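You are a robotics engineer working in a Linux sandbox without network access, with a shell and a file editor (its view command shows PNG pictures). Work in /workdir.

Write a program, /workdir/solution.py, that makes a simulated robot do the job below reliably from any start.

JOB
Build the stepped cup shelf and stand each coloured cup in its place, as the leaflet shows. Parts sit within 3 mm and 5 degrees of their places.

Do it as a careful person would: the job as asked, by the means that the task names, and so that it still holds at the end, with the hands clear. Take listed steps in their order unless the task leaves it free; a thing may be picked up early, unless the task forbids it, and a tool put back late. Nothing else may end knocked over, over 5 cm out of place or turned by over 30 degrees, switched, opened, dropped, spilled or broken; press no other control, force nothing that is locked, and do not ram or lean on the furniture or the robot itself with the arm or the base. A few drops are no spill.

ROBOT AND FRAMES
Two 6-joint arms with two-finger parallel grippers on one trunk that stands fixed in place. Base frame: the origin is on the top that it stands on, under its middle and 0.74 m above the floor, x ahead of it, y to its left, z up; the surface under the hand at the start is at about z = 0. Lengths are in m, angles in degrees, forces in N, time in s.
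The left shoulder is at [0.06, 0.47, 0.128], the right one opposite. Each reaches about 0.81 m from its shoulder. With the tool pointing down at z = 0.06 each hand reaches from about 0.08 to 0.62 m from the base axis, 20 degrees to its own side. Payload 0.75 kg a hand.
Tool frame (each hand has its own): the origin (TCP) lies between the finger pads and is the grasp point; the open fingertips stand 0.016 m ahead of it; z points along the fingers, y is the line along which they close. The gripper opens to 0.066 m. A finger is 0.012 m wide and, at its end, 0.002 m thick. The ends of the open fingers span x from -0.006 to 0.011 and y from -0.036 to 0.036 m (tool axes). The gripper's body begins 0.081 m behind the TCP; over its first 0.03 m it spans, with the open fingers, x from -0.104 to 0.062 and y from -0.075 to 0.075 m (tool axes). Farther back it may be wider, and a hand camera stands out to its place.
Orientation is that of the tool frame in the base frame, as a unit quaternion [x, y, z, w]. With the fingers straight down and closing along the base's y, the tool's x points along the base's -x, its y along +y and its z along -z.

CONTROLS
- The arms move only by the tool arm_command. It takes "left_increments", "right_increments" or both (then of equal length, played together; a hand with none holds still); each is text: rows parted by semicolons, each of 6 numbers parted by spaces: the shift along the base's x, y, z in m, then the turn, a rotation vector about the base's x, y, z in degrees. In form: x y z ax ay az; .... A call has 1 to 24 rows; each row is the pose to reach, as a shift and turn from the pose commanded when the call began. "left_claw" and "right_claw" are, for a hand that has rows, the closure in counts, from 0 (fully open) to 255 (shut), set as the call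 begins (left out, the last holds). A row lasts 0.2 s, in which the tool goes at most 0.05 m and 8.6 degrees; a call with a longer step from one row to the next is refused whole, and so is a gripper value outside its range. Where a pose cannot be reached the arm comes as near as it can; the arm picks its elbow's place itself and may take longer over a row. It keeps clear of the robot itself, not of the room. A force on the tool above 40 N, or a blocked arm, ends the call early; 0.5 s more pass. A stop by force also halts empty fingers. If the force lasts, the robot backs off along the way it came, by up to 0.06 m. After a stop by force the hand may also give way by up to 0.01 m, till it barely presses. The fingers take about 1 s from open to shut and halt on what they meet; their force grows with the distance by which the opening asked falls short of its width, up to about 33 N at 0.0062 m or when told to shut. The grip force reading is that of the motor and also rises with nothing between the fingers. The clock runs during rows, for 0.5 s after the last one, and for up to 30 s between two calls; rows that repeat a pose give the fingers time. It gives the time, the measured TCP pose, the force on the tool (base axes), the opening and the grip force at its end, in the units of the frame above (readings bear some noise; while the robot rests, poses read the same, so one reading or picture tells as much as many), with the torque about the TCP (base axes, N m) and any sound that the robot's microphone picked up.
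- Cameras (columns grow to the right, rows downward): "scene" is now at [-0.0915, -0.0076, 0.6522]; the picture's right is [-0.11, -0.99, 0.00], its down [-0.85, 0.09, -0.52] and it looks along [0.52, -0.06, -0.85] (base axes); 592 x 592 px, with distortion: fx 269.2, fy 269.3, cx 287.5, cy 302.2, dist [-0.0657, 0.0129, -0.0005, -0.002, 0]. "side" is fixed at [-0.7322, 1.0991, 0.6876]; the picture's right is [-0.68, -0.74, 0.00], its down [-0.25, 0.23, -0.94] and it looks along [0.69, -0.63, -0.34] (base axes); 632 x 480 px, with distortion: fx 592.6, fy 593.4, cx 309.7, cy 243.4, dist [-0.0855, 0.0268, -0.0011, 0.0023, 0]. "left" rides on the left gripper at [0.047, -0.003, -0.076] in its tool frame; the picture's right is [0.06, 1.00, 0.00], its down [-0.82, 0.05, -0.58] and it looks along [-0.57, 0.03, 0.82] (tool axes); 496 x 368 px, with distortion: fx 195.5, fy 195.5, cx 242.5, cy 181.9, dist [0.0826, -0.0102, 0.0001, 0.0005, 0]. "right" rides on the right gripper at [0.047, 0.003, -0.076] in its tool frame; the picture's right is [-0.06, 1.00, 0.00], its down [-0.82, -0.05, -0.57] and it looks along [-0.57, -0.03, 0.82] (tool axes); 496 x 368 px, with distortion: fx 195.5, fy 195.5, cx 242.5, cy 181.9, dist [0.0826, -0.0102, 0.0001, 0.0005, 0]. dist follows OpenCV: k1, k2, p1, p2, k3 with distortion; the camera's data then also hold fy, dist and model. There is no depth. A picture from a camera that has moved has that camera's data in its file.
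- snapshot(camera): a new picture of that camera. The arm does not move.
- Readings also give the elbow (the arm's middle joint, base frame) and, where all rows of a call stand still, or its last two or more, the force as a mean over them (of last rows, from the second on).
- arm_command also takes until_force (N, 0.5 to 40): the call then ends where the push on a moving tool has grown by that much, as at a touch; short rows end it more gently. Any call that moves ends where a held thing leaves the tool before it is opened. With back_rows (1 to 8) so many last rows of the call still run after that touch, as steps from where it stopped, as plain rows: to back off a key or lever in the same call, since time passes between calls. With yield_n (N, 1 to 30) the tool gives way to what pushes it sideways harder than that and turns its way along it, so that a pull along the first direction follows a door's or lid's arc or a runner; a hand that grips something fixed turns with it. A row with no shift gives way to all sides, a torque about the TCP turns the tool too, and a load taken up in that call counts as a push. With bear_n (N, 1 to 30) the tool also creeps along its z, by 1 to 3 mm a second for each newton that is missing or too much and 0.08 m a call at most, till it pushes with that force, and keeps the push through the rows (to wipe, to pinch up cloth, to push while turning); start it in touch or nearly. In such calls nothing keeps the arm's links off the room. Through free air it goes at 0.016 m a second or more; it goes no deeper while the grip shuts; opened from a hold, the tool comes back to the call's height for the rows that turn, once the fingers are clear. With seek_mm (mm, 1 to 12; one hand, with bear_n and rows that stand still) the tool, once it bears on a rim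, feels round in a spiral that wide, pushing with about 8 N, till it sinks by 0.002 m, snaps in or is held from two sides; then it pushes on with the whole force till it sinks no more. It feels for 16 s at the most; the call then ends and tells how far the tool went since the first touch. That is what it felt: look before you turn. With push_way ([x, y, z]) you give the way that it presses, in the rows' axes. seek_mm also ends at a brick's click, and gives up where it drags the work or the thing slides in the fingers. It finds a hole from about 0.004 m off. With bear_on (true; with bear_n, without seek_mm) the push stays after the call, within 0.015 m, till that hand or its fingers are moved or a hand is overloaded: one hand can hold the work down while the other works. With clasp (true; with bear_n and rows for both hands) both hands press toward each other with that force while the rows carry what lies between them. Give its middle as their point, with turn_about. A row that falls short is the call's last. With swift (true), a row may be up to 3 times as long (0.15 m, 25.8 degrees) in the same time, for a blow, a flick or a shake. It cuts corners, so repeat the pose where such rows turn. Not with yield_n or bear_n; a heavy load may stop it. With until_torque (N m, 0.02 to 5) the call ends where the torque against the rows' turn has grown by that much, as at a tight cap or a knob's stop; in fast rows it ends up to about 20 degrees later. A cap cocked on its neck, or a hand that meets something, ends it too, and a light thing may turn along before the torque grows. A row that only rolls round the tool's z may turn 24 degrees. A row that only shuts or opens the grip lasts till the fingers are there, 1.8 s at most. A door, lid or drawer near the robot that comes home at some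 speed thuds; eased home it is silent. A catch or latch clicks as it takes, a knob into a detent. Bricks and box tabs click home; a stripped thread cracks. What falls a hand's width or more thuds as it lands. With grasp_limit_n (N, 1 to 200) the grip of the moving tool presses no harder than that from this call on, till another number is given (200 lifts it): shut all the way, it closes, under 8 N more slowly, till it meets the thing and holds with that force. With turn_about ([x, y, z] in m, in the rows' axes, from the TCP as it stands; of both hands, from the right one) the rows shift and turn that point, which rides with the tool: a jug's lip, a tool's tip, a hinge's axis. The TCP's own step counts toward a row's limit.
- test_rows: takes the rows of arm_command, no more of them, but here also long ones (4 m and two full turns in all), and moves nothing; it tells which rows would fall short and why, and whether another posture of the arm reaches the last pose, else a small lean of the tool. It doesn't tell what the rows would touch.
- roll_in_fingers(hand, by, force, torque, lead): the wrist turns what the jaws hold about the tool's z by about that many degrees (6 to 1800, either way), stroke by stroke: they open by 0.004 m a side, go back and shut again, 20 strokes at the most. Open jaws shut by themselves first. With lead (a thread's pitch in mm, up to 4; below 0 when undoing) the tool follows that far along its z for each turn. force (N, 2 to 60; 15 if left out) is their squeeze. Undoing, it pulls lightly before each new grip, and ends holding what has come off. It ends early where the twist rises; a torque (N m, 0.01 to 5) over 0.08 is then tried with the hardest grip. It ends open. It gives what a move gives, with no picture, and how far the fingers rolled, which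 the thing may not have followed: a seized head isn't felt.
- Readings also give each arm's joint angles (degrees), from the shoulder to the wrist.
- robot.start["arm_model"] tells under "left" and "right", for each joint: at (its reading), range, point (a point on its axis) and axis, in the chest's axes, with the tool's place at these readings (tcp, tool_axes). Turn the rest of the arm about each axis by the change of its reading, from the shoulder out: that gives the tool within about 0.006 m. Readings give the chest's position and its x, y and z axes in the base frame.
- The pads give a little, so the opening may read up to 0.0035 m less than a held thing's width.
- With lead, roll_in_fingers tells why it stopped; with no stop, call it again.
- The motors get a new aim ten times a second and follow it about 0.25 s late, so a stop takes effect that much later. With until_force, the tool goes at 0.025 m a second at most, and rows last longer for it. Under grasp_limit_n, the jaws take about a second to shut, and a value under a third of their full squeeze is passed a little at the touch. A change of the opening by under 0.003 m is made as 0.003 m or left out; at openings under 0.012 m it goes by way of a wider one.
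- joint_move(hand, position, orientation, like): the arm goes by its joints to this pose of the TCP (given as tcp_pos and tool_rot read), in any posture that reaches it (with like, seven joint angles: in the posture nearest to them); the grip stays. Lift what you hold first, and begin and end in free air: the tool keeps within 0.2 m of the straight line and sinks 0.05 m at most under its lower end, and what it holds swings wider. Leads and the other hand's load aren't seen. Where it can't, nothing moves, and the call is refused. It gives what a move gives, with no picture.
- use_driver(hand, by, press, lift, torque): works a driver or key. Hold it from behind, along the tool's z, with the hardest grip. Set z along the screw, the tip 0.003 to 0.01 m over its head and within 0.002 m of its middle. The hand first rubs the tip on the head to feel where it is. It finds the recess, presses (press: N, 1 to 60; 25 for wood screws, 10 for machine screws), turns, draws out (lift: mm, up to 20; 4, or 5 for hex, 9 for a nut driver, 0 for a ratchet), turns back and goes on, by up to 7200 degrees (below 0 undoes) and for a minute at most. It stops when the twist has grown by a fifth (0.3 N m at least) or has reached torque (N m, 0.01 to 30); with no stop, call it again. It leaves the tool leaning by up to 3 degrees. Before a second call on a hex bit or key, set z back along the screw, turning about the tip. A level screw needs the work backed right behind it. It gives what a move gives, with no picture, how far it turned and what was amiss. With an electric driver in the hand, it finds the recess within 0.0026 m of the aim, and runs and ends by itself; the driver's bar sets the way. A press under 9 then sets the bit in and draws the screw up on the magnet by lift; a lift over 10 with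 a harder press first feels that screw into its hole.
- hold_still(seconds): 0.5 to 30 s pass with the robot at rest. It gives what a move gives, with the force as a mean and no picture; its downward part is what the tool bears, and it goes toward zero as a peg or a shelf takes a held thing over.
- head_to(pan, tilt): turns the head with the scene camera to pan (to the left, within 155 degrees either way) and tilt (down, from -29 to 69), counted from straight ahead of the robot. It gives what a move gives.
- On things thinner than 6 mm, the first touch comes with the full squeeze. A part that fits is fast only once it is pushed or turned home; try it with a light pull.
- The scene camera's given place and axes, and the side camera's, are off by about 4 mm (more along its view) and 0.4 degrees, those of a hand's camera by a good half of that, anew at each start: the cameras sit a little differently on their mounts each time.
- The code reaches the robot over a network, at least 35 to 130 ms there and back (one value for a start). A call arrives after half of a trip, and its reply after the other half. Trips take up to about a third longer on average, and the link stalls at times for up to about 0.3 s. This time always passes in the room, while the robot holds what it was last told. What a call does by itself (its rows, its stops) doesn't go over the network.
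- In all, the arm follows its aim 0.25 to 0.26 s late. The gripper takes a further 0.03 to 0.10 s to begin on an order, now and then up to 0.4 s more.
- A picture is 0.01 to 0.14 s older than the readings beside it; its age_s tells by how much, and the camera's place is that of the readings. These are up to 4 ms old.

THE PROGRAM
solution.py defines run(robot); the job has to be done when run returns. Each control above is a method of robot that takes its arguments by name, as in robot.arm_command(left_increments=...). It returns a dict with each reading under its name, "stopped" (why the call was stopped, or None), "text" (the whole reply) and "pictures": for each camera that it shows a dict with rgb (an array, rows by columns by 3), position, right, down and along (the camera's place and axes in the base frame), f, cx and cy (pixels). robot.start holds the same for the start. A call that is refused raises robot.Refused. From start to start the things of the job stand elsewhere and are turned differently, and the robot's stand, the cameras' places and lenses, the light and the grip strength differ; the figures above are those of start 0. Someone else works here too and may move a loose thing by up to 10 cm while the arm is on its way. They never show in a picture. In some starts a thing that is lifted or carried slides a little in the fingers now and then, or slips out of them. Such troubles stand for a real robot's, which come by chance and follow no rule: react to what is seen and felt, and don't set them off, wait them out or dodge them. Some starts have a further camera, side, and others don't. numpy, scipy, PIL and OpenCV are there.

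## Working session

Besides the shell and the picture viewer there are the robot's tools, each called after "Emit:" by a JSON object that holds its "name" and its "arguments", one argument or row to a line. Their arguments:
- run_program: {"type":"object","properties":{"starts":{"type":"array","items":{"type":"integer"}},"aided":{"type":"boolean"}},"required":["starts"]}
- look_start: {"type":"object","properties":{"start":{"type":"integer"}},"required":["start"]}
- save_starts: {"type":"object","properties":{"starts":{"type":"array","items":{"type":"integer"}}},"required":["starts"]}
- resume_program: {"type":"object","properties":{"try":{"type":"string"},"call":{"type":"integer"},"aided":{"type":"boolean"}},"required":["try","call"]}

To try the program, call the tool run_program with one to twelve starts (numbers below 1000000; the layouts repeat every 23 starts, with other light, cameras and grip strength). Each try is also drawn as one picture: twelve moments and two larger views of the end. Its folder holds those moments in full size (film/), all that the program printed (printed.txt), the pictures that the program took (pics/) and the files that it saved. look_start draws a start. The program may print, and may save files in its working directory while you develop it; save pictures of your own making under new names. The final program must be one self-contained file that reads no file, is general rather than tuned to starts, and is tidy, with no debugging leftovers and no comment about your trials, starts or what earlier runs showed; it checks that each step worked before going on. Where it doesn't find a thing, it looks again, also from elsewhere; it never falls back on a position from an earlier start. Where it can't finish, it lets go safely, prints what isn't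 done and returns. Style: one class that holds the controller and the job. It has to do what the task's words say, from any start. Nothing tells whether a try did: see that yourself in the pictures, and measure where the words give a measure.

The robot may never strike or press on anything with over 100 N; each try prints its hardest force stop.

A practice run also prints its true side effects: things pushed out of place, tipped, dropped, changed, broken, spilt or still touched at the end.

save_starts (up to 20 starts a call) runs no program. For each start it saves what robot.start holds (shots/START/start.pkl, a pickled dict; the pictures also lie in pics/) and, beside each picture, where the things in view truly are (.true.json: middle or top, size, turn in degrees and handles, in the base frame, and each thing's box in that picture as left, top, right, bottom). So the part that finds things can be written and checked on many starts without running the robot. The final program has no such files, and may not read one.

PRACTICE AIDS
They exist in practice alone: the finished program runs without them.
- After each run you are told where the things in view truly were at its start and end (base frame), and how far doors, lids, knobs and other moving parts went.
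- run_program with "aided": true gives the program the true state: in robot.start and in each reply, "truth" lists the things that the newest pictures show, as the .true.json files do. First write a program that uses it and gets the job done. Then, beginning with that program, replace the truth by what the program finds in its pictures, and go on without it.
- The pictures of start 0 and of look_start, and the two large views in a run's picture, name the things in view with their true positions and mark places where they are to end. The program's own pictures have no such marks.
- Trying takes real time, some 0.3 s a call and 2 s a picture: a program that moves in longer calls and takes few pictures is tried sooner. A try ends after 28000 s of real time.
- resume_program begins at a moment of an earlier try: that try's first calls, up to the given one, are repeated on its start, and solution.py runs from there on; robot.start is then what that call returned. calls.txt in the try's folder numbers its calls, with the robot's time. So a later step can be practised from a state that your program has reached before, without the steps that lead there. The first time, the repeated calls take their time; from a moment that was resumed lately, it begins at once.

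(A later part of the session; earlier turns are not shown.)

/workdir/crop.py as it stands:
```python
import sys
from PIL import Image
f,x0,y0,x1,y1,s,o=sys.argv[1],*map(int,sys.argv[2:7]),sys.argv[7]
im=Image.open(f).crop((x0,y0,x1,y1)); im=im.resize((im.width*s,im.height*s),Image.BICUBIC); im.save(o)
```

View /workdir/v/m0.png

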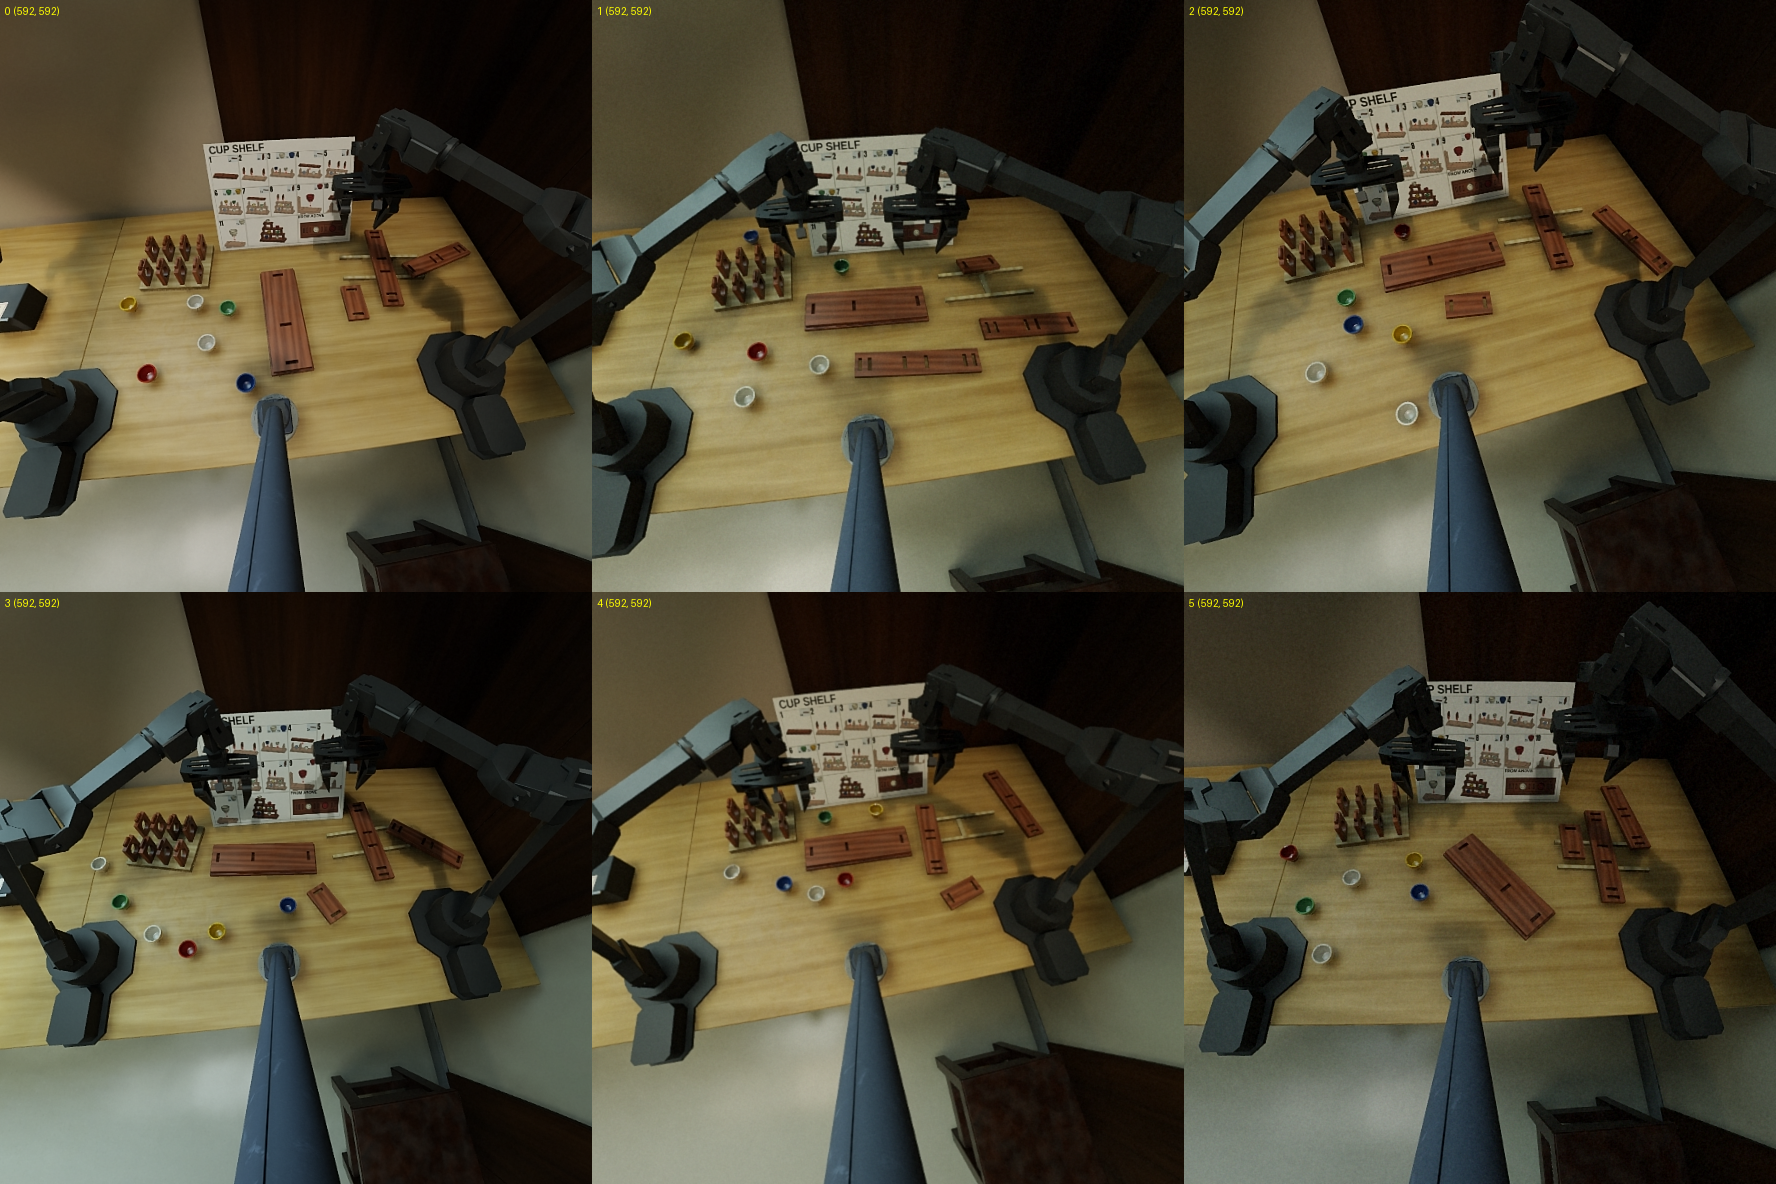

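View /workdir/v/m1.png

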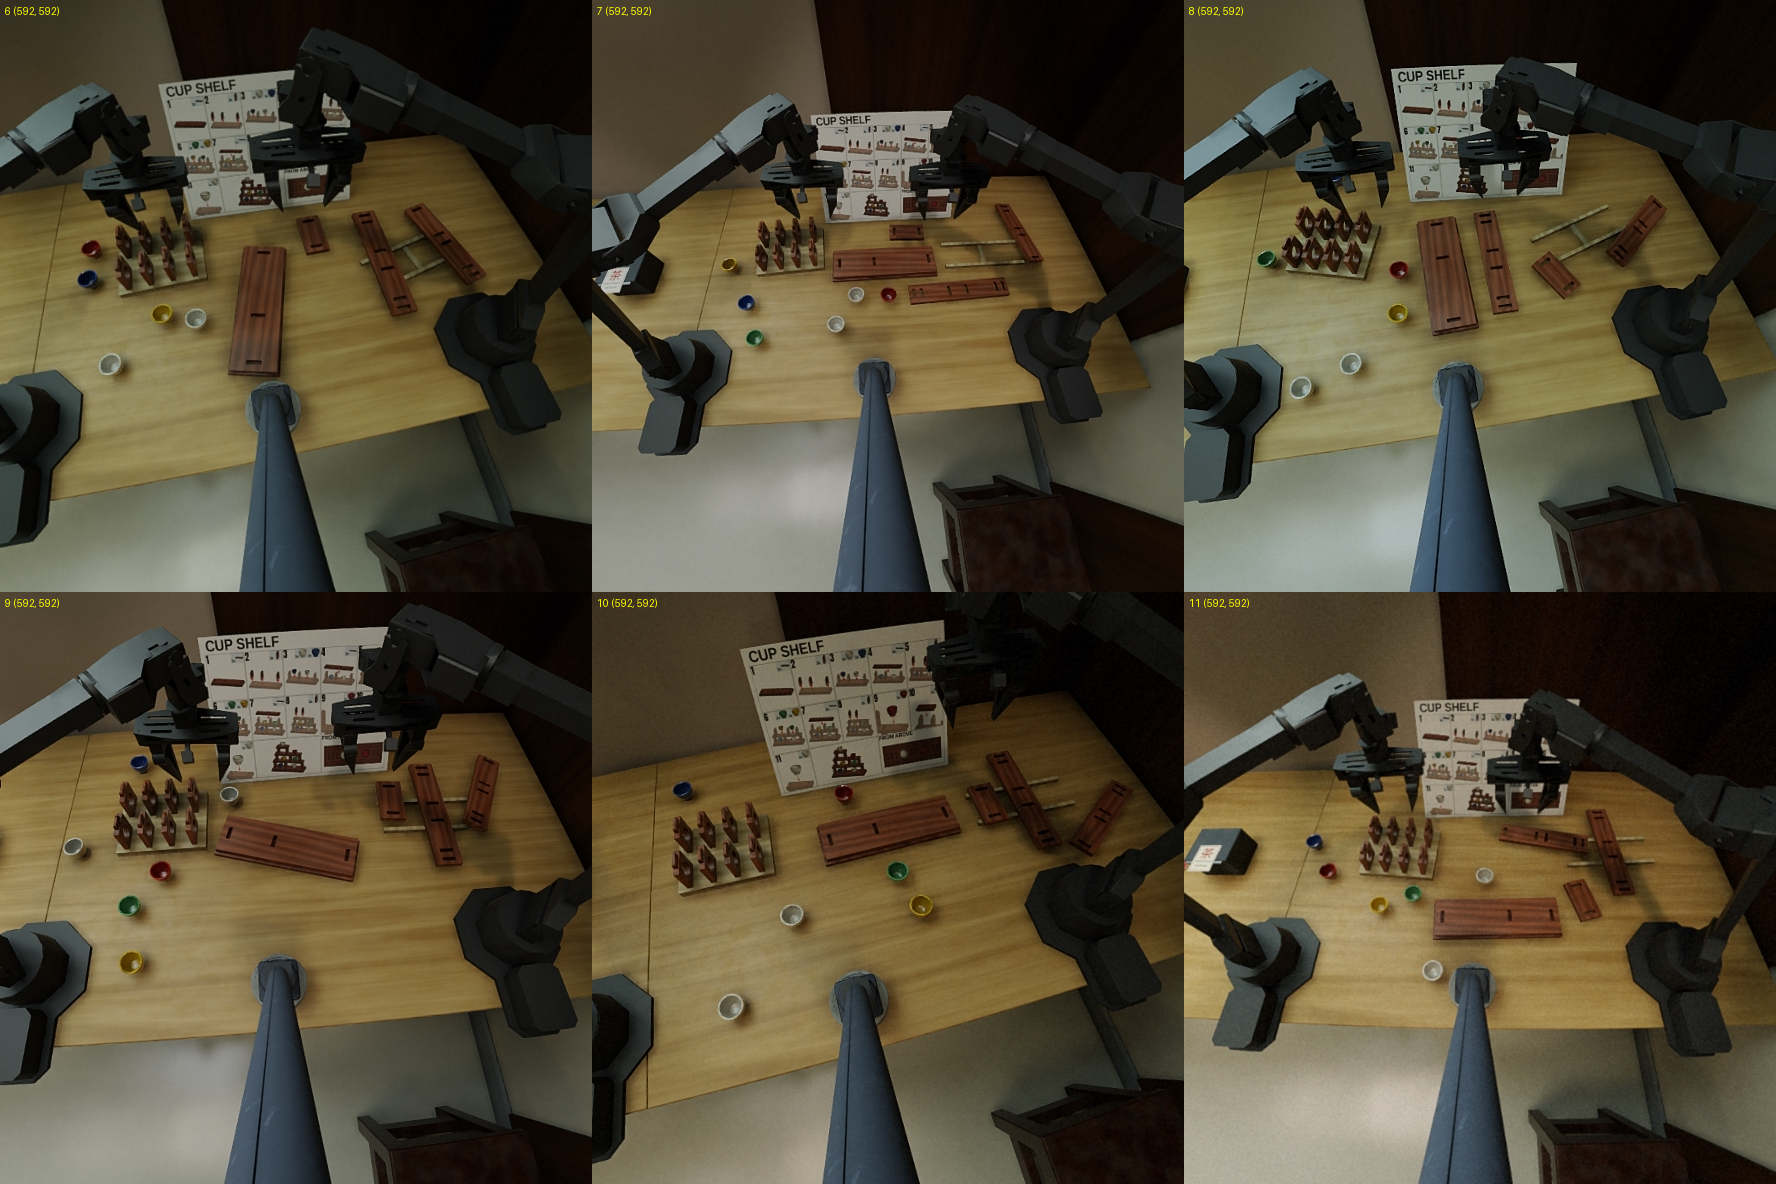

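View /workdir/v/m2.png

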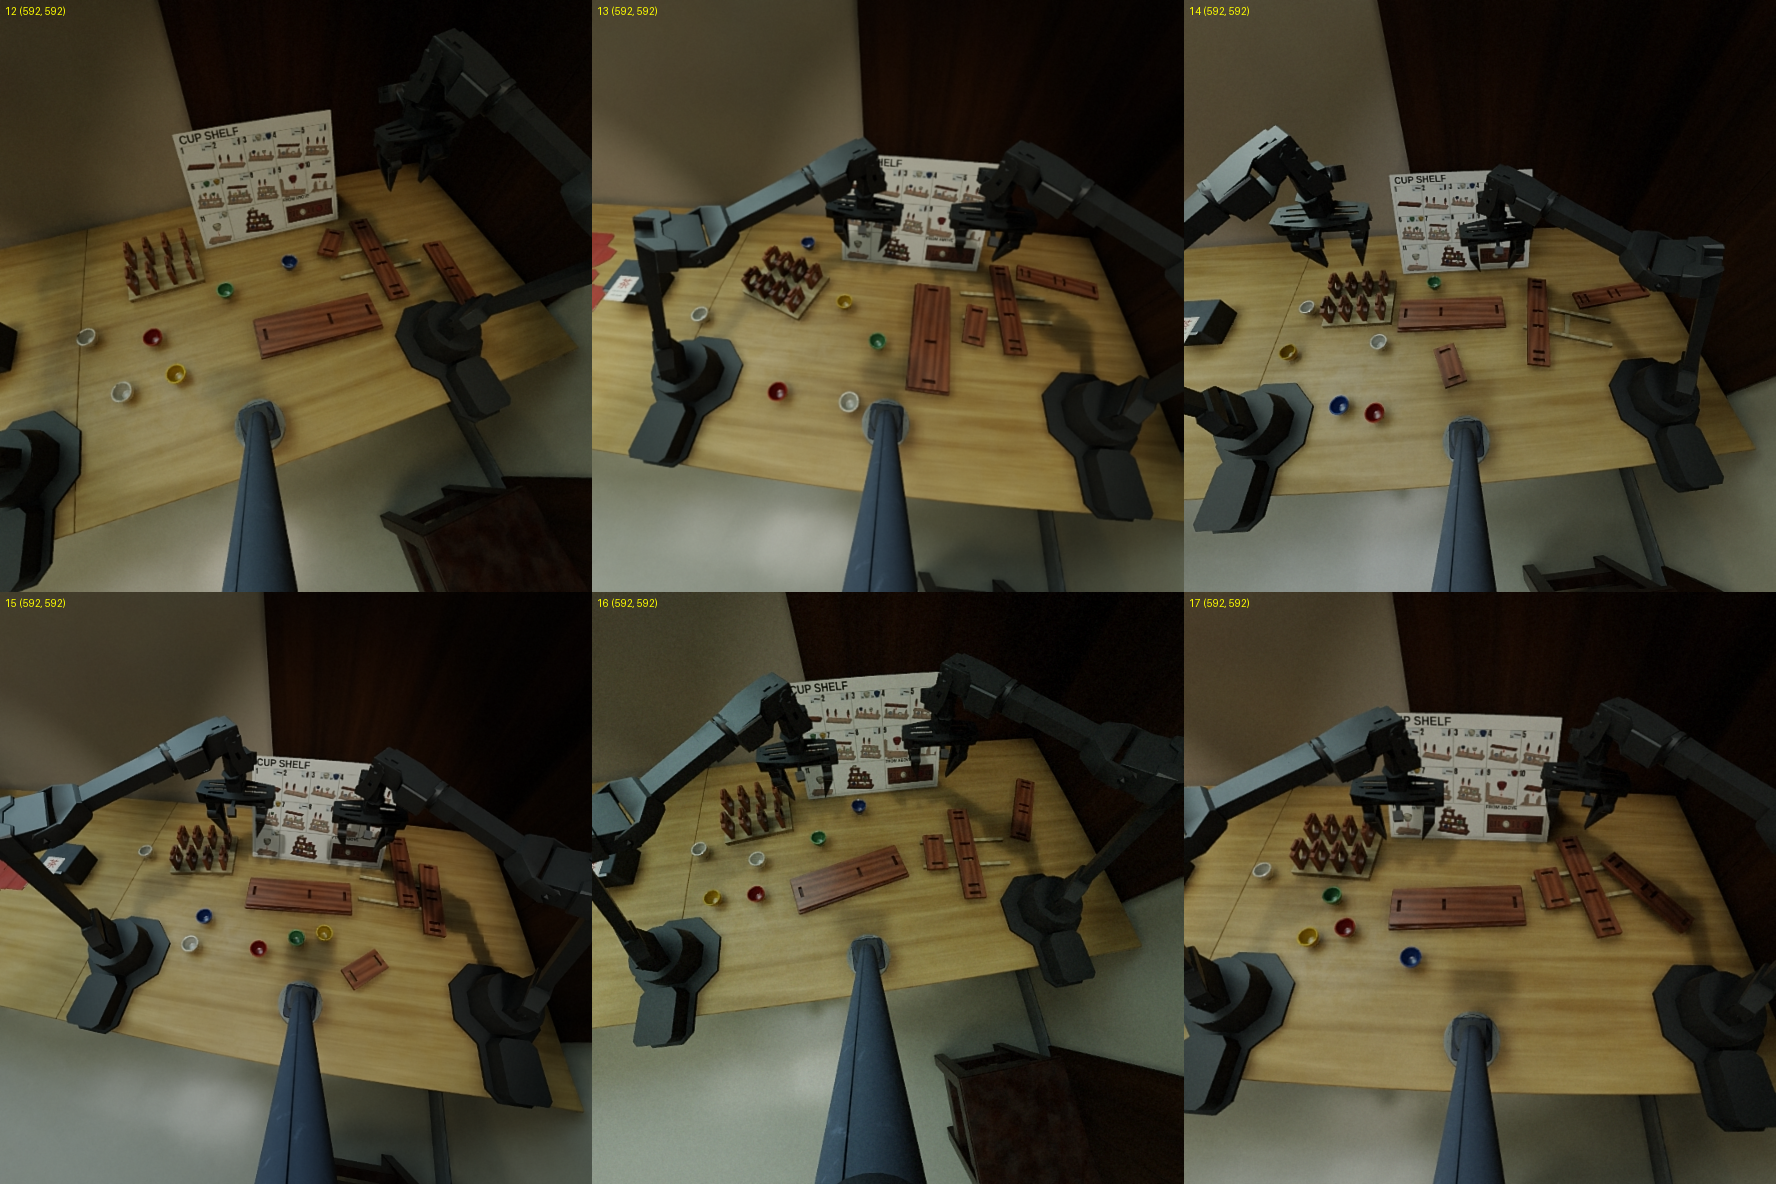

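View /workdir/v/m3.png

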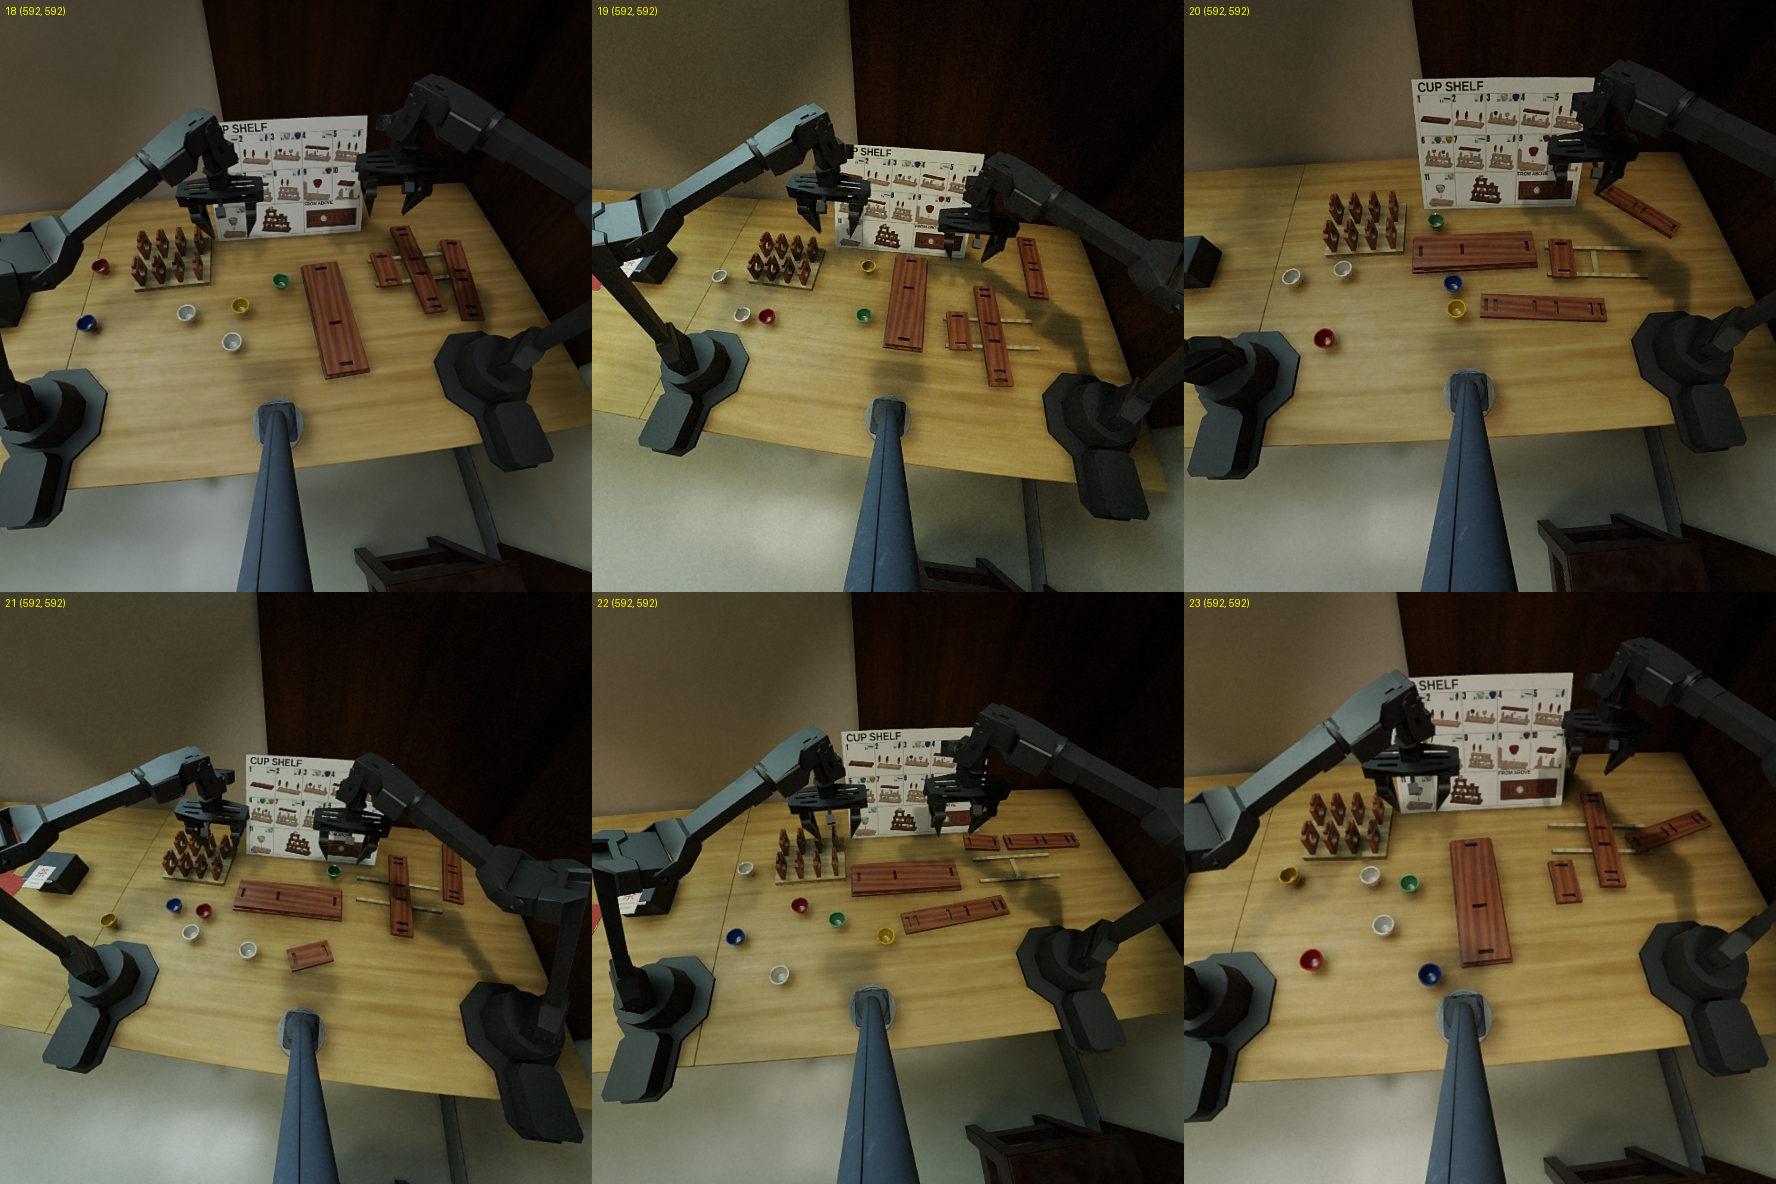

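```bash
cd /workdir; cat > tr.py <<'E'
import json,glob
def truth(s):
    T={}
    for f in glob.glob(f'shots/{s}/pics/*.true.json'):
        for t in json.load(open(f))['things']:
            T[(t['name'],tuple(t['centre']))]=t
    return [T[k] for k in sorted(T)]
if __name__=='__main__':
  keys=set()
  for s in range(24):
    T=truth(s); print(s, len(T), end=' ')
    for t in T:
        keys|=set(t)
        if 'board' in t['name'] or 'plinth' in t['name']: print('|',t['name'].replace('shelf ','')[:5],t['centre'],t['yaw'],t['tilt'],end=' ')
    U=[t for t in T if 'upright' in t['name']]
    print('| U',len(U),U[0]['centre'],U[0]['yaw'])
  print(keys, set((t['name'],tuple(t['size'])) for s in range(24) for t in truth(s)))
E
python3 tr.py
```

```text
0 16 | long  [0.399, -0.362, 0.018] -4.0 0 | mediu [0.409, -0.549, 0.013] 109.0 5 | plint [0.257, -0.046, 0.012] 2.0 0 | U 8 [0.414, 0.184, 0.044] -93.0
1 16 | long  [0.158, -0.131, 0.006] -95.0 0 | mediu [0.219, -0.43, 0.006] -93.0 0 | plint [0.32, -0.027, 0.012] -92.0 0 | U 8 [0.395, 0.34, 0.044] -87.0
2 16 | long  [0.381, -0.35, 0.018] -5.0 0 | mediu [0.283, -0.567, 0.006] 19.0 0 | plint [0.34, -0.05, 0.012] -90.0 0 | U 8 [0.419, 0.273, 0.044] -90.0
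3 16 | long  [0.348, -0.312, 0.018] 4.0 0 | mediu [0.317, -0.487, 0.014] -127.0 4 | plint [0.312, 0.018, 0.012] -95.0 0 | U 8 [0.335, 0.249, 0.044] -103.0
4 16 | long  [0.435, -0.564, 0.006] 9.0 0 | mediu [0.331, -0.247, 0.018] -6.0 0 | plint [0.339, -0.028, 0.012] -91.0 0 | U 8 [0.43, 0.325, 0.044] -89.0
5 16 | long  [0.32, -0.375, 0.018] -3.0 0 | mediu [0.456, -0.475, 0.013] 5.0 3 | plint [0.244, -0.084, 0.012] 39.0 0 | U 8 [0.405, 0.324, 0.044] -83.0
6 16 | long  [0.287, -0.308, 0.018] 1.0 0 | mediu [0.309, -0.475, 0.018] 15.0 0 | plint [0.226, -0.008, 0.012] -13.0 0 | U 8 [0.346, 0.275, 0.044] -88.0
7 16 | long  [0.235, -0.258, 0.006] -88.0 0 | mediu [0.438, -0.502, 0.013] -170.0 14 | plint [0.34, -0.05, 0.012] -90.0 0 | U 8 [0.362, 0.306, 0.044] -87.0
8 16 | long  [0.297, -0.13, 0.006] 0.0 0 | mediu [0.325, -0.52, 0.013] -50.0 14 | plint [0.278, -0.006, 0.012] -178.0 0 | U 8 [0.329, 0.2, 0.044] -106.0
9 16 | long  [0.364, -0.39, 0.018] -1.0 0 | mediu [0.42, -0.533, 0.016] -29.0 7 | plint [0.297, -0.039, 0.012] -107.0 0 | U 8 [0.346, 0.165, 0.044] -90.0
10 16 | long  [0.355, -0.475, 0.018] 0.0 0 | mediu [0.262, -0.65, 0.006] 125.0 0 | plint [0.348, -0.148, 0.012] -88.0 0 | U 8 [0.336, 0.137, 0.044] -91.0
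11 16 | long  [0.378, -0.38, 0.018] 4.0 0 | mediu [0.414, -0.197, 0.014] 77.0 4 | plint [0.169, -0.058, 0.012] 92.0 0 | U 8 [0.315, 0.131, 0.044] -94.0
12 16 | long  [0.335, -0.431, 0.018] -3.0 0 | mediu [0.217, -0.615, 0.006] -4.0 0 | plint [0.187, -0.196, 0.012] 87.0 0 | U 8 [0.432, 0.226, 0.044] -88.0
13 16 | long  [0.338, -0.31, 0.018] 1.0 0 | mediu [0.452, -0.488, 0.006] -102.0 0 | plint [0.236, -0.097, 0.012] -2.0 0 | U 8 [0.282, 0.271, 0.044] -111.0
14 16 | long  [0.306, -0.223, 0.018] -11.0 0 | mediu [0.381, -0.482, 0.006] -83.0 0 | plint [0.344, 0.023, 0.012] -91.0 0 | U 8 [0.36, 0.224, 0.044] -90.0
15 16 | long  [0.447, -0.272, 0.015] -178.0 4 | mediu [0.349, -0.349, 0.018] -3.0 0 | plint [0.302, 0.041, 0.012] 94.0 0 | U 8 [0.363, 0.438, 0.044] -82.0
16 16 | long  [0.257, -0.309, 0.018] -5.0 0 | mediu [0.395, -0.544, 0.006] 155.0 0 | plint [0.22, 0.026, 0.012] 103.0 0 | U 8 [0.419, 0.355, 0.044] -84.0
17 16 | long  [0.366, -0.266, 0.018] 12.0 0 | mediu [0.349, -0.412, 0.016] -139.0 7 | plint [0.292, 0.042, 0.012] -86.0 0 | U 8 [0.402, 0.286, 0.044] -94.0
18 16 | long  [0.365, -0.408, 0.018] 2.0 0 | mediu [0.314, -0.518, 0.017] -6.0 5 | plint [0.245, -0.153, 0.012] 3.0 0 | U 8 [0.401, 0.324, 0.044] -89.0
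19 16 | long  [0.251, -0.25, 0.018] 5.0 0 | mediu [0.51, -0.409, 0.006] 180.0 0 | plint [0.33, -0.02, 0.012] 180.0 0 | U 8 [0.363, 0.285, 0.044] -91.0
20 16 | long  [0.19, -0.179, 0.006] 85.0 0 | mediu [0.482, -0.492, 0.006] -135.0 0 | plint [0.352, -0.029, 0.012] -90.0 0 | U 8 [0.396, 0.175, 0.044] -90.0
21 16 | long  [0.408, -0.254, 0.018] -4.0 0 | mediu [0.52, -0.441, 0.006] -11.0 0 | plint [0.348, 0.069, 0.012] -90.0 0 | U 8 [0.416, 0.295, 0.044] -92.0
22 16 | long  [0.223, -0.24, 0.006] 97.0 0 | mediu [0.459, -0.586, 0.006] 89.0 0 | plint [0.351, -0.121, 0.012] -91.0 0 | U 8 [0.396, 0.075, 0.044] -90.0
23 16 | long  [0.399, -0.362, 0.018] -4.0 0 | mediu [0.409, -0.549, 0.013] 109.0 5 | plint [0.257, -0.046, 0.012] 2.0 0 | U 8 [0.414, 0.184, 0.044] -93.0
{'centre', 'size', 'tilt', 'foot_top_z', 'box', 'name', 'yaw'} {('shelf upright', (0.012, 0.058, 0.078)), ('long shelf board', (0.29, 0.058, 0.012)), ('shelf plinth', (0.31, 0.104, 0.024)), ('glazed cup', (0.044, 0.042, 0.031)), ('medium shelf board', (0.246, 0.058, 0.012))}
```

Emit:
{"name": "look_start", "arguments": {
  "start": 10
}}

```text
t: 0.0
left_tcp_pos: [0.3881, 0.6241, 0.2032]
left_tool_rot: [-0.002, 1.0, -0.004, -0.013]
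left_contact_force: [0.2, -0.1, 0.0]
left_wrist_torque: [-0.06, 0.01, 0.05]
left_width: 0.0659
left_grasp_force: 0.0
left_joint angles: [-25.1, 1.8, 0.0, 92.6, -0.1, 87.2, -24.9]
left_elbow: [0.1231, 0.499, 0.4259]
right_tcp_pos: [0.3195, -0.2697, 0.2949]
right_tool_rot: [-0.002, 1.0, -0.006, -0.008]
right_contact_force: [0.1, 0.4, -0.1]
right_wrist_torque: [0.03, 0.0, 0.04]
right_width: 0.0659
right_grasp_force: 0.1
right_joint angles: [37.6, -3.9, 0.0, 81.8, 0.0, 103.4, 37.4]
right_elbow: [0.091, -0.4459, 0.431]
chest position: [-0.0001, 0.0, 0.128]
chest axes: [[1.0, -0.0002, 0.0], [0.0002, 1.0, 0.0], [0.0, 0.0, 1.0]]
head pan, tilt: [-14.3, 64.2]
pictures: runs/003_start10/pics/000_scene.png, runs/003_start10/pics/000_right.png, runs/003_start10/pics/000_left.png, runs/003_start10/pics/000_side.png
```

View /workdir/runs/003_start10/pics/000_scene.png

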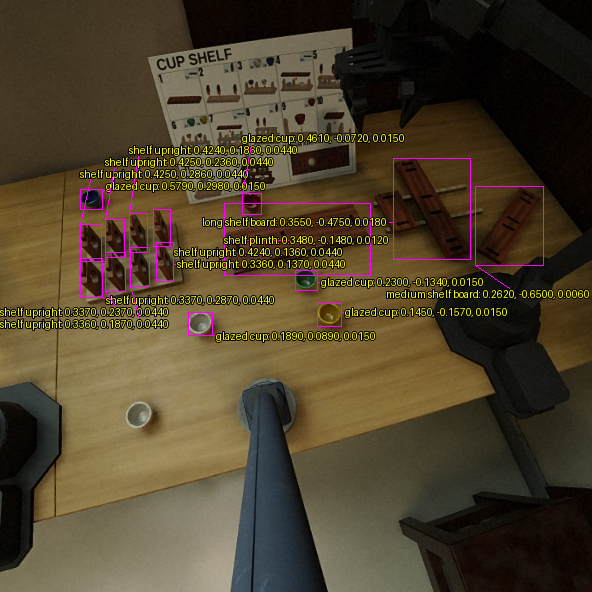

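```bash
cd /workdir; python3 crop.py shots/10/pics/000_scene.png 140 20 370 215 7 v/a.png
```

```text
(no output)
```

View /workdir/v/a.png

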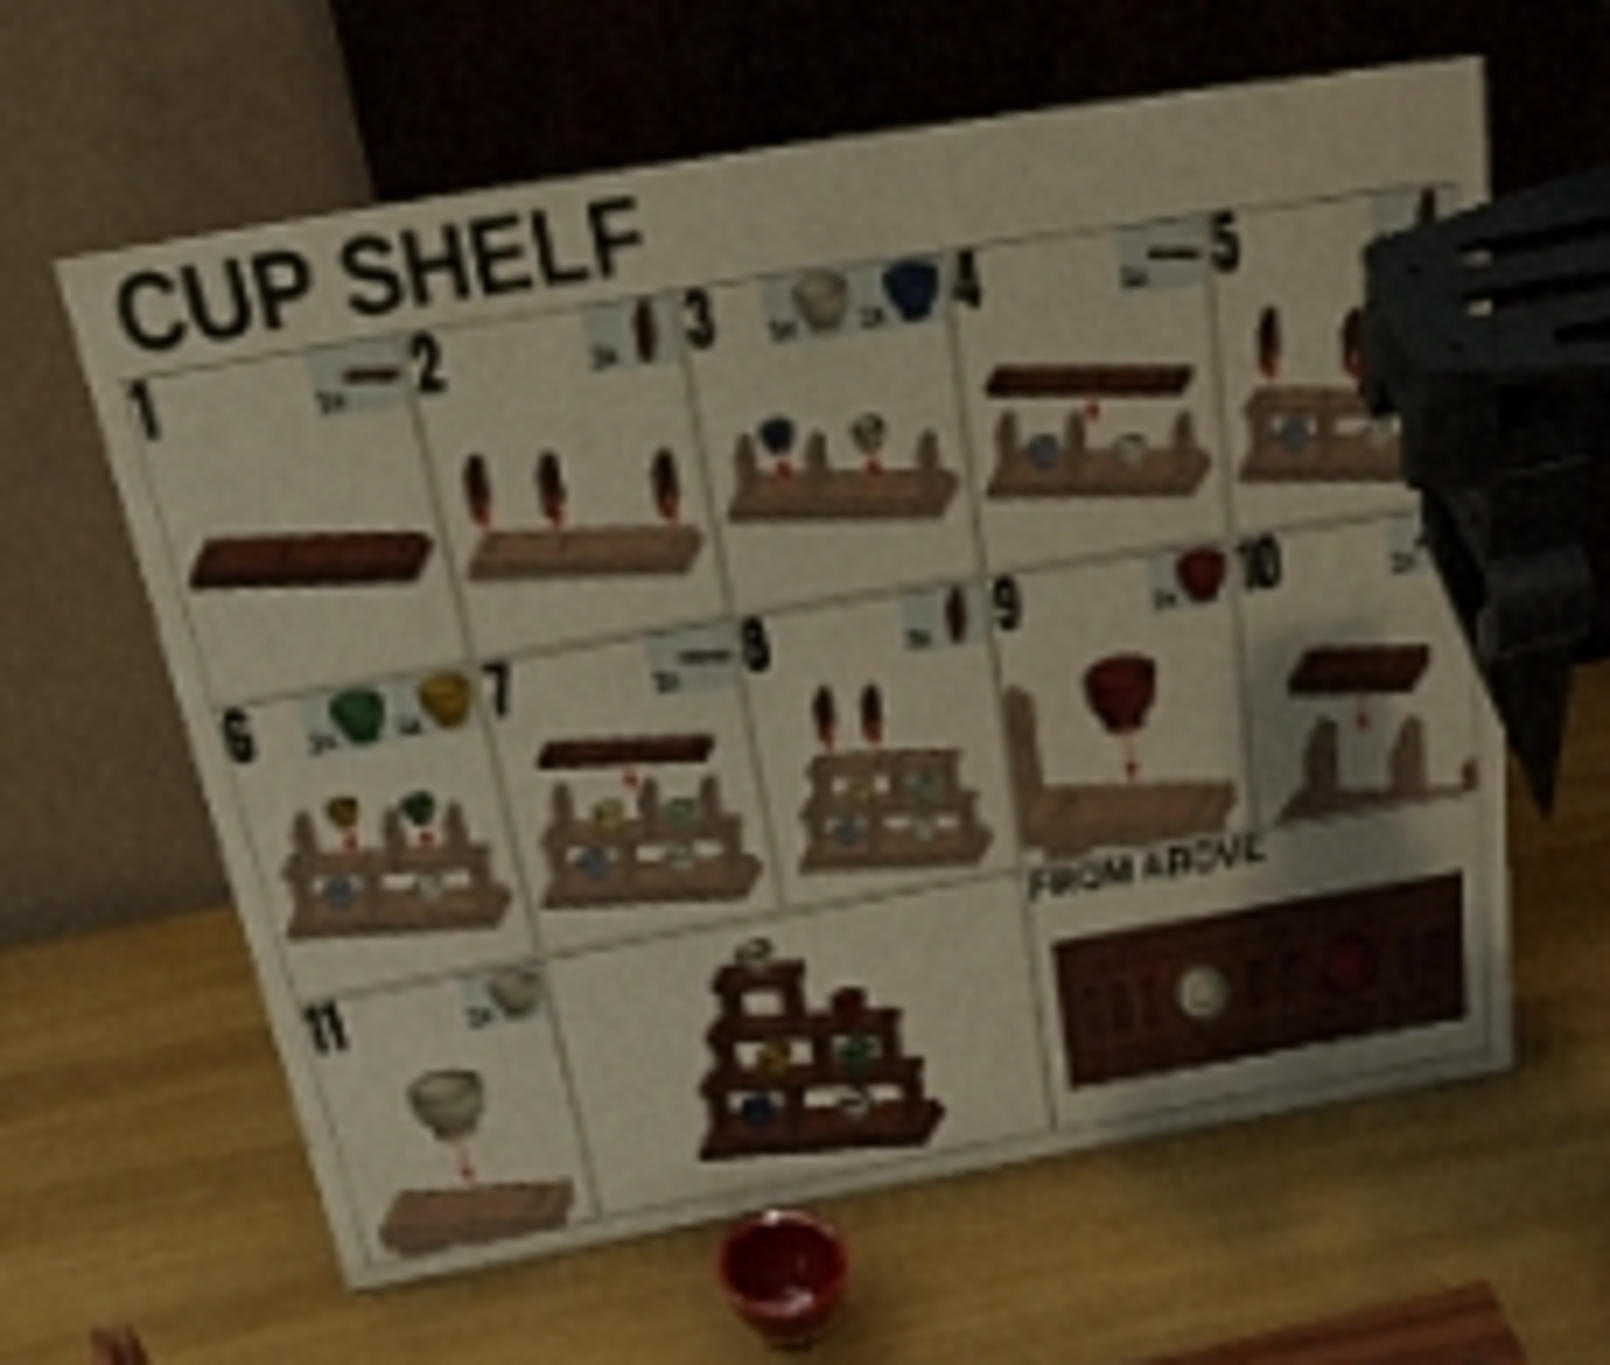

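```bash
cd /workdir; cat > base.py <<'E'
import numpy as np, pickle, cv2
from scipy.spatial.transform import Rotation as Rot
np.set_printoptions(precision=4, suppress=True, linewidth=160)
def down(yaw=0.0, pitch=0.0):
    return Rot.from_euler('z',yaw,degrees=True)*Rot.from_euler('y',-pitch,degrees=True)*Rot.from_quat([0,1,0,0])
class B:
    def __init__(s,robot):
        s.r=robot; s.last=robot.start; s.log=[]; s.n=0
        s.cmd={h:s.pose(h) for h in('left','right')}
    def pose(s,h): return np.array(s.last[h+'_tcp_pos']),Rot.from_quat(s.last[h+'_tool_rot'])
    def call(s,name,**k):
        r=getattr(s.r,name)(**k)
        if 'left_tcp_pos' in r: s.last=r
        s.log.append((name,k,r,{h:(c[0].copy(),c[1].as_quat()) for h,c in s.cmd.items()})); return r
    def go(s,h,p,R=None,step=0.03,rstep=7,hold=1,**k):
        p0,R0=s.cmd[h]; R=R0 if R is None else R; p=np.array(p,float)
        rv=(R*R0.inv()).as_rotvec(degrees=True)
        n=int(max(1,np.ceil(np.linalg.norm(p-p0)/step),np.ceil(np.linalg.norm(rv)/rstep)))
        W=[(p0+(p-p0)*i/n,Rot.from_rotvec(rv*i/n,degrees=True)*R0) for i in range(1,n+1)]+[(p,R)]*hold
        while W:
            w,W=W[:24],W[24:]; p0,R0=s.cmd[h]
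            rows=';'.join(' '.join('%.5f'%v for v in [*(a-p0),*(b*R0.inv()).as_rotvec(degrees=True)]) for a,b in w)
            s.cmd[h]=w[-1]
            r=s.call('arm_command',**{h+'_increments':rows},**k)
        q,Q=s.pose(h)
        print(h,'t %.1f'%r['t'],'cmd',p,'err',(q-p)*1000,(Q*R.inv()).as_rotvec(degrees=True).round(2),'F',r[h+'_contact_force'],'w',r[h+'_width'],r['stopped'],list(r.get('pictures',{})))
        return r
    def snap(s,c): return s.call('snapshot',camera=c)
    def save(s): pickle.dump((s.r.start,s.log),open('log.pkl','wb'))
E
cat base.py > solution.py; cat >> solution.py <<'E'
def run(robot):
    b=B(robot)
    r=b.go('right',[0.3,-0.45,0.25],down(0))
    print(r['text']); print(r.keys())
    r=b.snap('scene'); print(r['text']); print(r.keys())
    for p in ([0.35,-0.1,0.25],[0.38,-0.05,0.2]):
        b.go('right',p,down(0)); b.snap('right')
    b.go('right',[0.38,-0.05,0.2],down(0,20)); b.snap('right');b.snap('scene');b.snap('side')
    b.go('right',[0.33,-0.05,0.15],down(0,0)); b.snap('right')
    for i in range(6): b.go('right',[0.33+0.001*(i+1),-0.05,0.15])
    for i in range(6): b.go('right',[0.336-0.001*(i+1),-0.05,0.15])
    for i in range(4): b.go('right',[0.33,-0.05,0.15+0.001*(i+1)])
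    for i in range(4): b.go('right',[0.33,-0.05,0.154-0.001*(i+1)])
    b.go('left',[0.4,0.3,0.25],down(0)); b.snap('left')
    b.go('left',[0.42,0.26,0.15],down(0)); b.snap('left')
    b.go('left',[0.44,0.33,0.13],down(0)); b.snap('left')
    b.go('left',[0.44,0.33,0.13],down(-90)); b.snap('left')
    b.go('left',[0.42,0.39,0.11],down(-90)); b.snap('left')
    print(robot.test_rows(left_increments='0 -0.6 0 0 0 0;0 -0.7 0 0 0 0;0 -0.9 0 0 0 0')['text'])
    b.save()
E
```

```text
(no output)
```

Emit:
{"name": "run_program", "arguments": {
  "starts": [0],
  "aided": true
}}

```text
start 0: the program ran to its end; ended at 41 s after 43 calls; force stops 0; side effects: none; picture: runs/004_start0/film.png
truly, at the start (base frame, m): shelf plinth middle [0.257, -0.046, 0.012], turned 2.0 degrees; shelf upright middle [0.423, 0.333, 0.044], turned -93.0 degrees; shelf upright middle [0.42, 0.284, 0.044], turned -93.0 degrees; shelf upright middle [0.417, 0.234, 0.044], turned -93.0 degrees; glazed cup middle [0.085, 0.06, 0.015], turned -143.0 degrees; glazed cup middle [0.319, 0.19, 0.015], turned -2.0 degrees; long shelf board middle [0.399, -0.362, 0.018], turned -4.0 degrees; shelf upright middle [0.414, 0.184, 0.044], turned -93.0 degrees; shelf upright middle [0.511, 0.328, 0.044], turned -93.0 degrees; shelf upright middle [0.508, 0.278, 0.044], turned -93.0 degrees; glazed cup middle [0.333, 0.375, 0.015], turned -89.0 degrees; glazed cup middle [0.291, 0.102, 0.015], turned -134.0 degrees; medium shelf board middle [0.409, -0.549, 0.013], turned 109.0 degrees; shelf upright middle [0.505, 0.229, 0.044], turned -93.0 degrees; shelf upright middle [0.502, 0.179, 0.044], turned -93.0 degrees; glazed cup middle [0.13, 0.292, 0.015], turned -81.0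 degrees
truly, at the end (base frame, m): shelf plinth middle [0.257, -0.046, 0.012], turned 2.0 degrees; shelf upright middle [0.423, 0.333, 0.044], turned -93.0 degrees; shelf upright middle [0.42, 0.284, 0.044], turned -93.0 degrees; shelf upright middle [0.417, 0.234, 0.044], turned -93.0 degrees; glazed cup middle [0.085, 0.06, 0.015], turned -143.0 degrees; glazed cup middle [0.319, 0.19, 0.015], turned -2.0 degrees; long shelf board middle [0.399, -0.362, 0.018], turned -4.0 degrees; shelf upright middle [0.414, 0.184, 0.044], turned -93.0 degrees; shelf upright middle [0.511, 0.328, 0.044], turned -93.0 degrees; shelf upright middle [0.508, 0.278, 0.044], turned -93.0 degrees; glazed cup middle [0.333, 0.375, 0.015], turned -89.0 degrees; glazed cup middle [0.291, 0.102, 0.015], turned -134.0 degrees; medium shelf board middle [0.409, -0.549, 0.013], turned 109.0 degrees; shelf upright middle [0.505, 0.229, 0.044], turned -93.0 degrees; shelf upright middle [0.502, 0.179, 0.044], turned -93.0 degrees; glazed cup middle [0.13, 0.292, 0.015], turned -81.0 degrees
.  ] F [-5.7, -7.2, -2.1] w 0.0659 None []
right t 16.1 cmd [ 0.336 -0.05   0.15 ] err [-3.7 -0.8 -2. ] [-0.34 -0.23  0.  ] F [-4.8, -8.5, -1.9] w 0.0659 None []
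right t 17.1 cmd [ 0.335 -0.05   0.15 ] err [-2.2 -0.7 -1.7] [-0.34 -0.23  0.  ] F [-2.9, -4.9, -1.1] w 0.0659 None []
right t 18.1 cmd [ 0.334 -0.05   0.15 ] err [-0.8 -0.2 -1.7] [-0.23 -0.34  0.  ] F [0.8, 0.8, 1.0] w 0.0659 None []
right t 19.1 cmd [ 0.333 -0.05   0.15 ] err [ 0.2 -0.2 -1.8] [-0.23 -0.34  0.  ] F [0.4, 0.5, 0.9] w 0.0659 None []
right t 20.1 cmd [ 0.332 -0.05   0.15 ] err [ 1.2 -0.3 -1.9] [-0.23 -0.34  0.  ] F [1.8, 3.5, 1.8] w 0.0659 None []
right t 21.0 cmd [ 0.331 -0.05   0.15 ] err [ 1.8 -1.1 -3.8] [-0.46 -0.23  0.  ] F [3.6, 5.0, 2.1] w 0.0659 None []
right t 22.0 cmd [ 0.33 -0.05  0.15] err [ 1.9 -2.1 -6.8] [-0.69  0.    0.  ] F [5.5, 6.3, 0.9] w 0.0659 None []
right t 23.0 cmd [ 0.33  -0.05   0.151] err [ 1.8 -2.1 -7.8] [-0.69  0.    0.  ] F [2.8, 3.6, -0.5] w 0.0659 None []
right t 24.0 cmd [ 0.33  -0.05   0.152] err [ 1.2 -2.7 -8.7] [-0.92  0.11  0.  ] F [1.0, 0.2, -0.7] w 0.0659 None []
right t 24.9 cmd [ 0.33  -0.05   0.153] err [ 1.2 -2.7 -9.6] [-0.8   0.11  0.  ] F [0.9, 0.4, -1.0] w 0.0659 None []
right t 25.9 cmd [ 0.33  -0.05   0.154] err [  0.6  -3.9 -10.1] [-1.15  0.34  0.  ] F [-1.3, -2.5, -3.3] w 0.0659 None []
right t 26.9 cmd [ 0.33  -0.05   0.153] err [ 0.6 -3.7 -8.8] [-1.03  0.34  0.  ] F [-0.3, -1.4, -2.2] w 0.0659 None []
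right t 27.9 cmd [ 0.33  -0.05   0.152] err [ 0.9 -3.  -7.6] [-1.03  0.23  0.  ] F [2.0, 1.3, -1.1] w 0.0659 None []
right t 28.8 cmd [ 0.33  -0.05   0.151] err [ 1.  -2.7 -6.4] [-0.92  0.23  0.  ] F [1.0, -0.5, -1.4] w 0.0659 None []
right t 29.8 cmd [ 0.33 -0.05  0.15] err [ 1.4 -1.9 -5.3] [-0.69  0.    0.  ] F [0.6, 1.4, 1.4] w 0.0659 None []
left t 33.0 cmd [0.4  0.3  0.25] err [-0.9  4.7 -1.7] [0.8  0.23 0.  ] F [-5.1, 2.8, -3.2] w 0.0659 None []
left t 34.6 cmd [0.42 0.26 0.15] err [-1.   2.7  3.2] [ 0.46 -0.46 -0.11] F [1.8, -0.5, 2.1] w 0.0659 None []
left t 36.1 cmd [0.44 0.33 0.13] err [-1.1  0.  -4.2] [0.92 0.57 0.  ] F [6.1, -3.1, -0.7] w 0.0659 None []
left t 39.6 cmd [0.44 0.33 0.13] err [-2.   1.  -4.4] [-0.41  1.22  0.16] F [1.6, -1.0, -0.5] w 0.0659 None []
left t 41.0 cmd [0.42 0.39 0.11] err [ 0.5 -0.8 -3.2] [-0.57  0.73 -0.  ] F [6.6, -1.4, -0.1] w 0.0659 None []
left hand would fall short: row 1, 2, 3 (row 1: the arm is stretched; short by 0.226 m and 0.0 degrees; no clear posture reaches the last pose from here)
```

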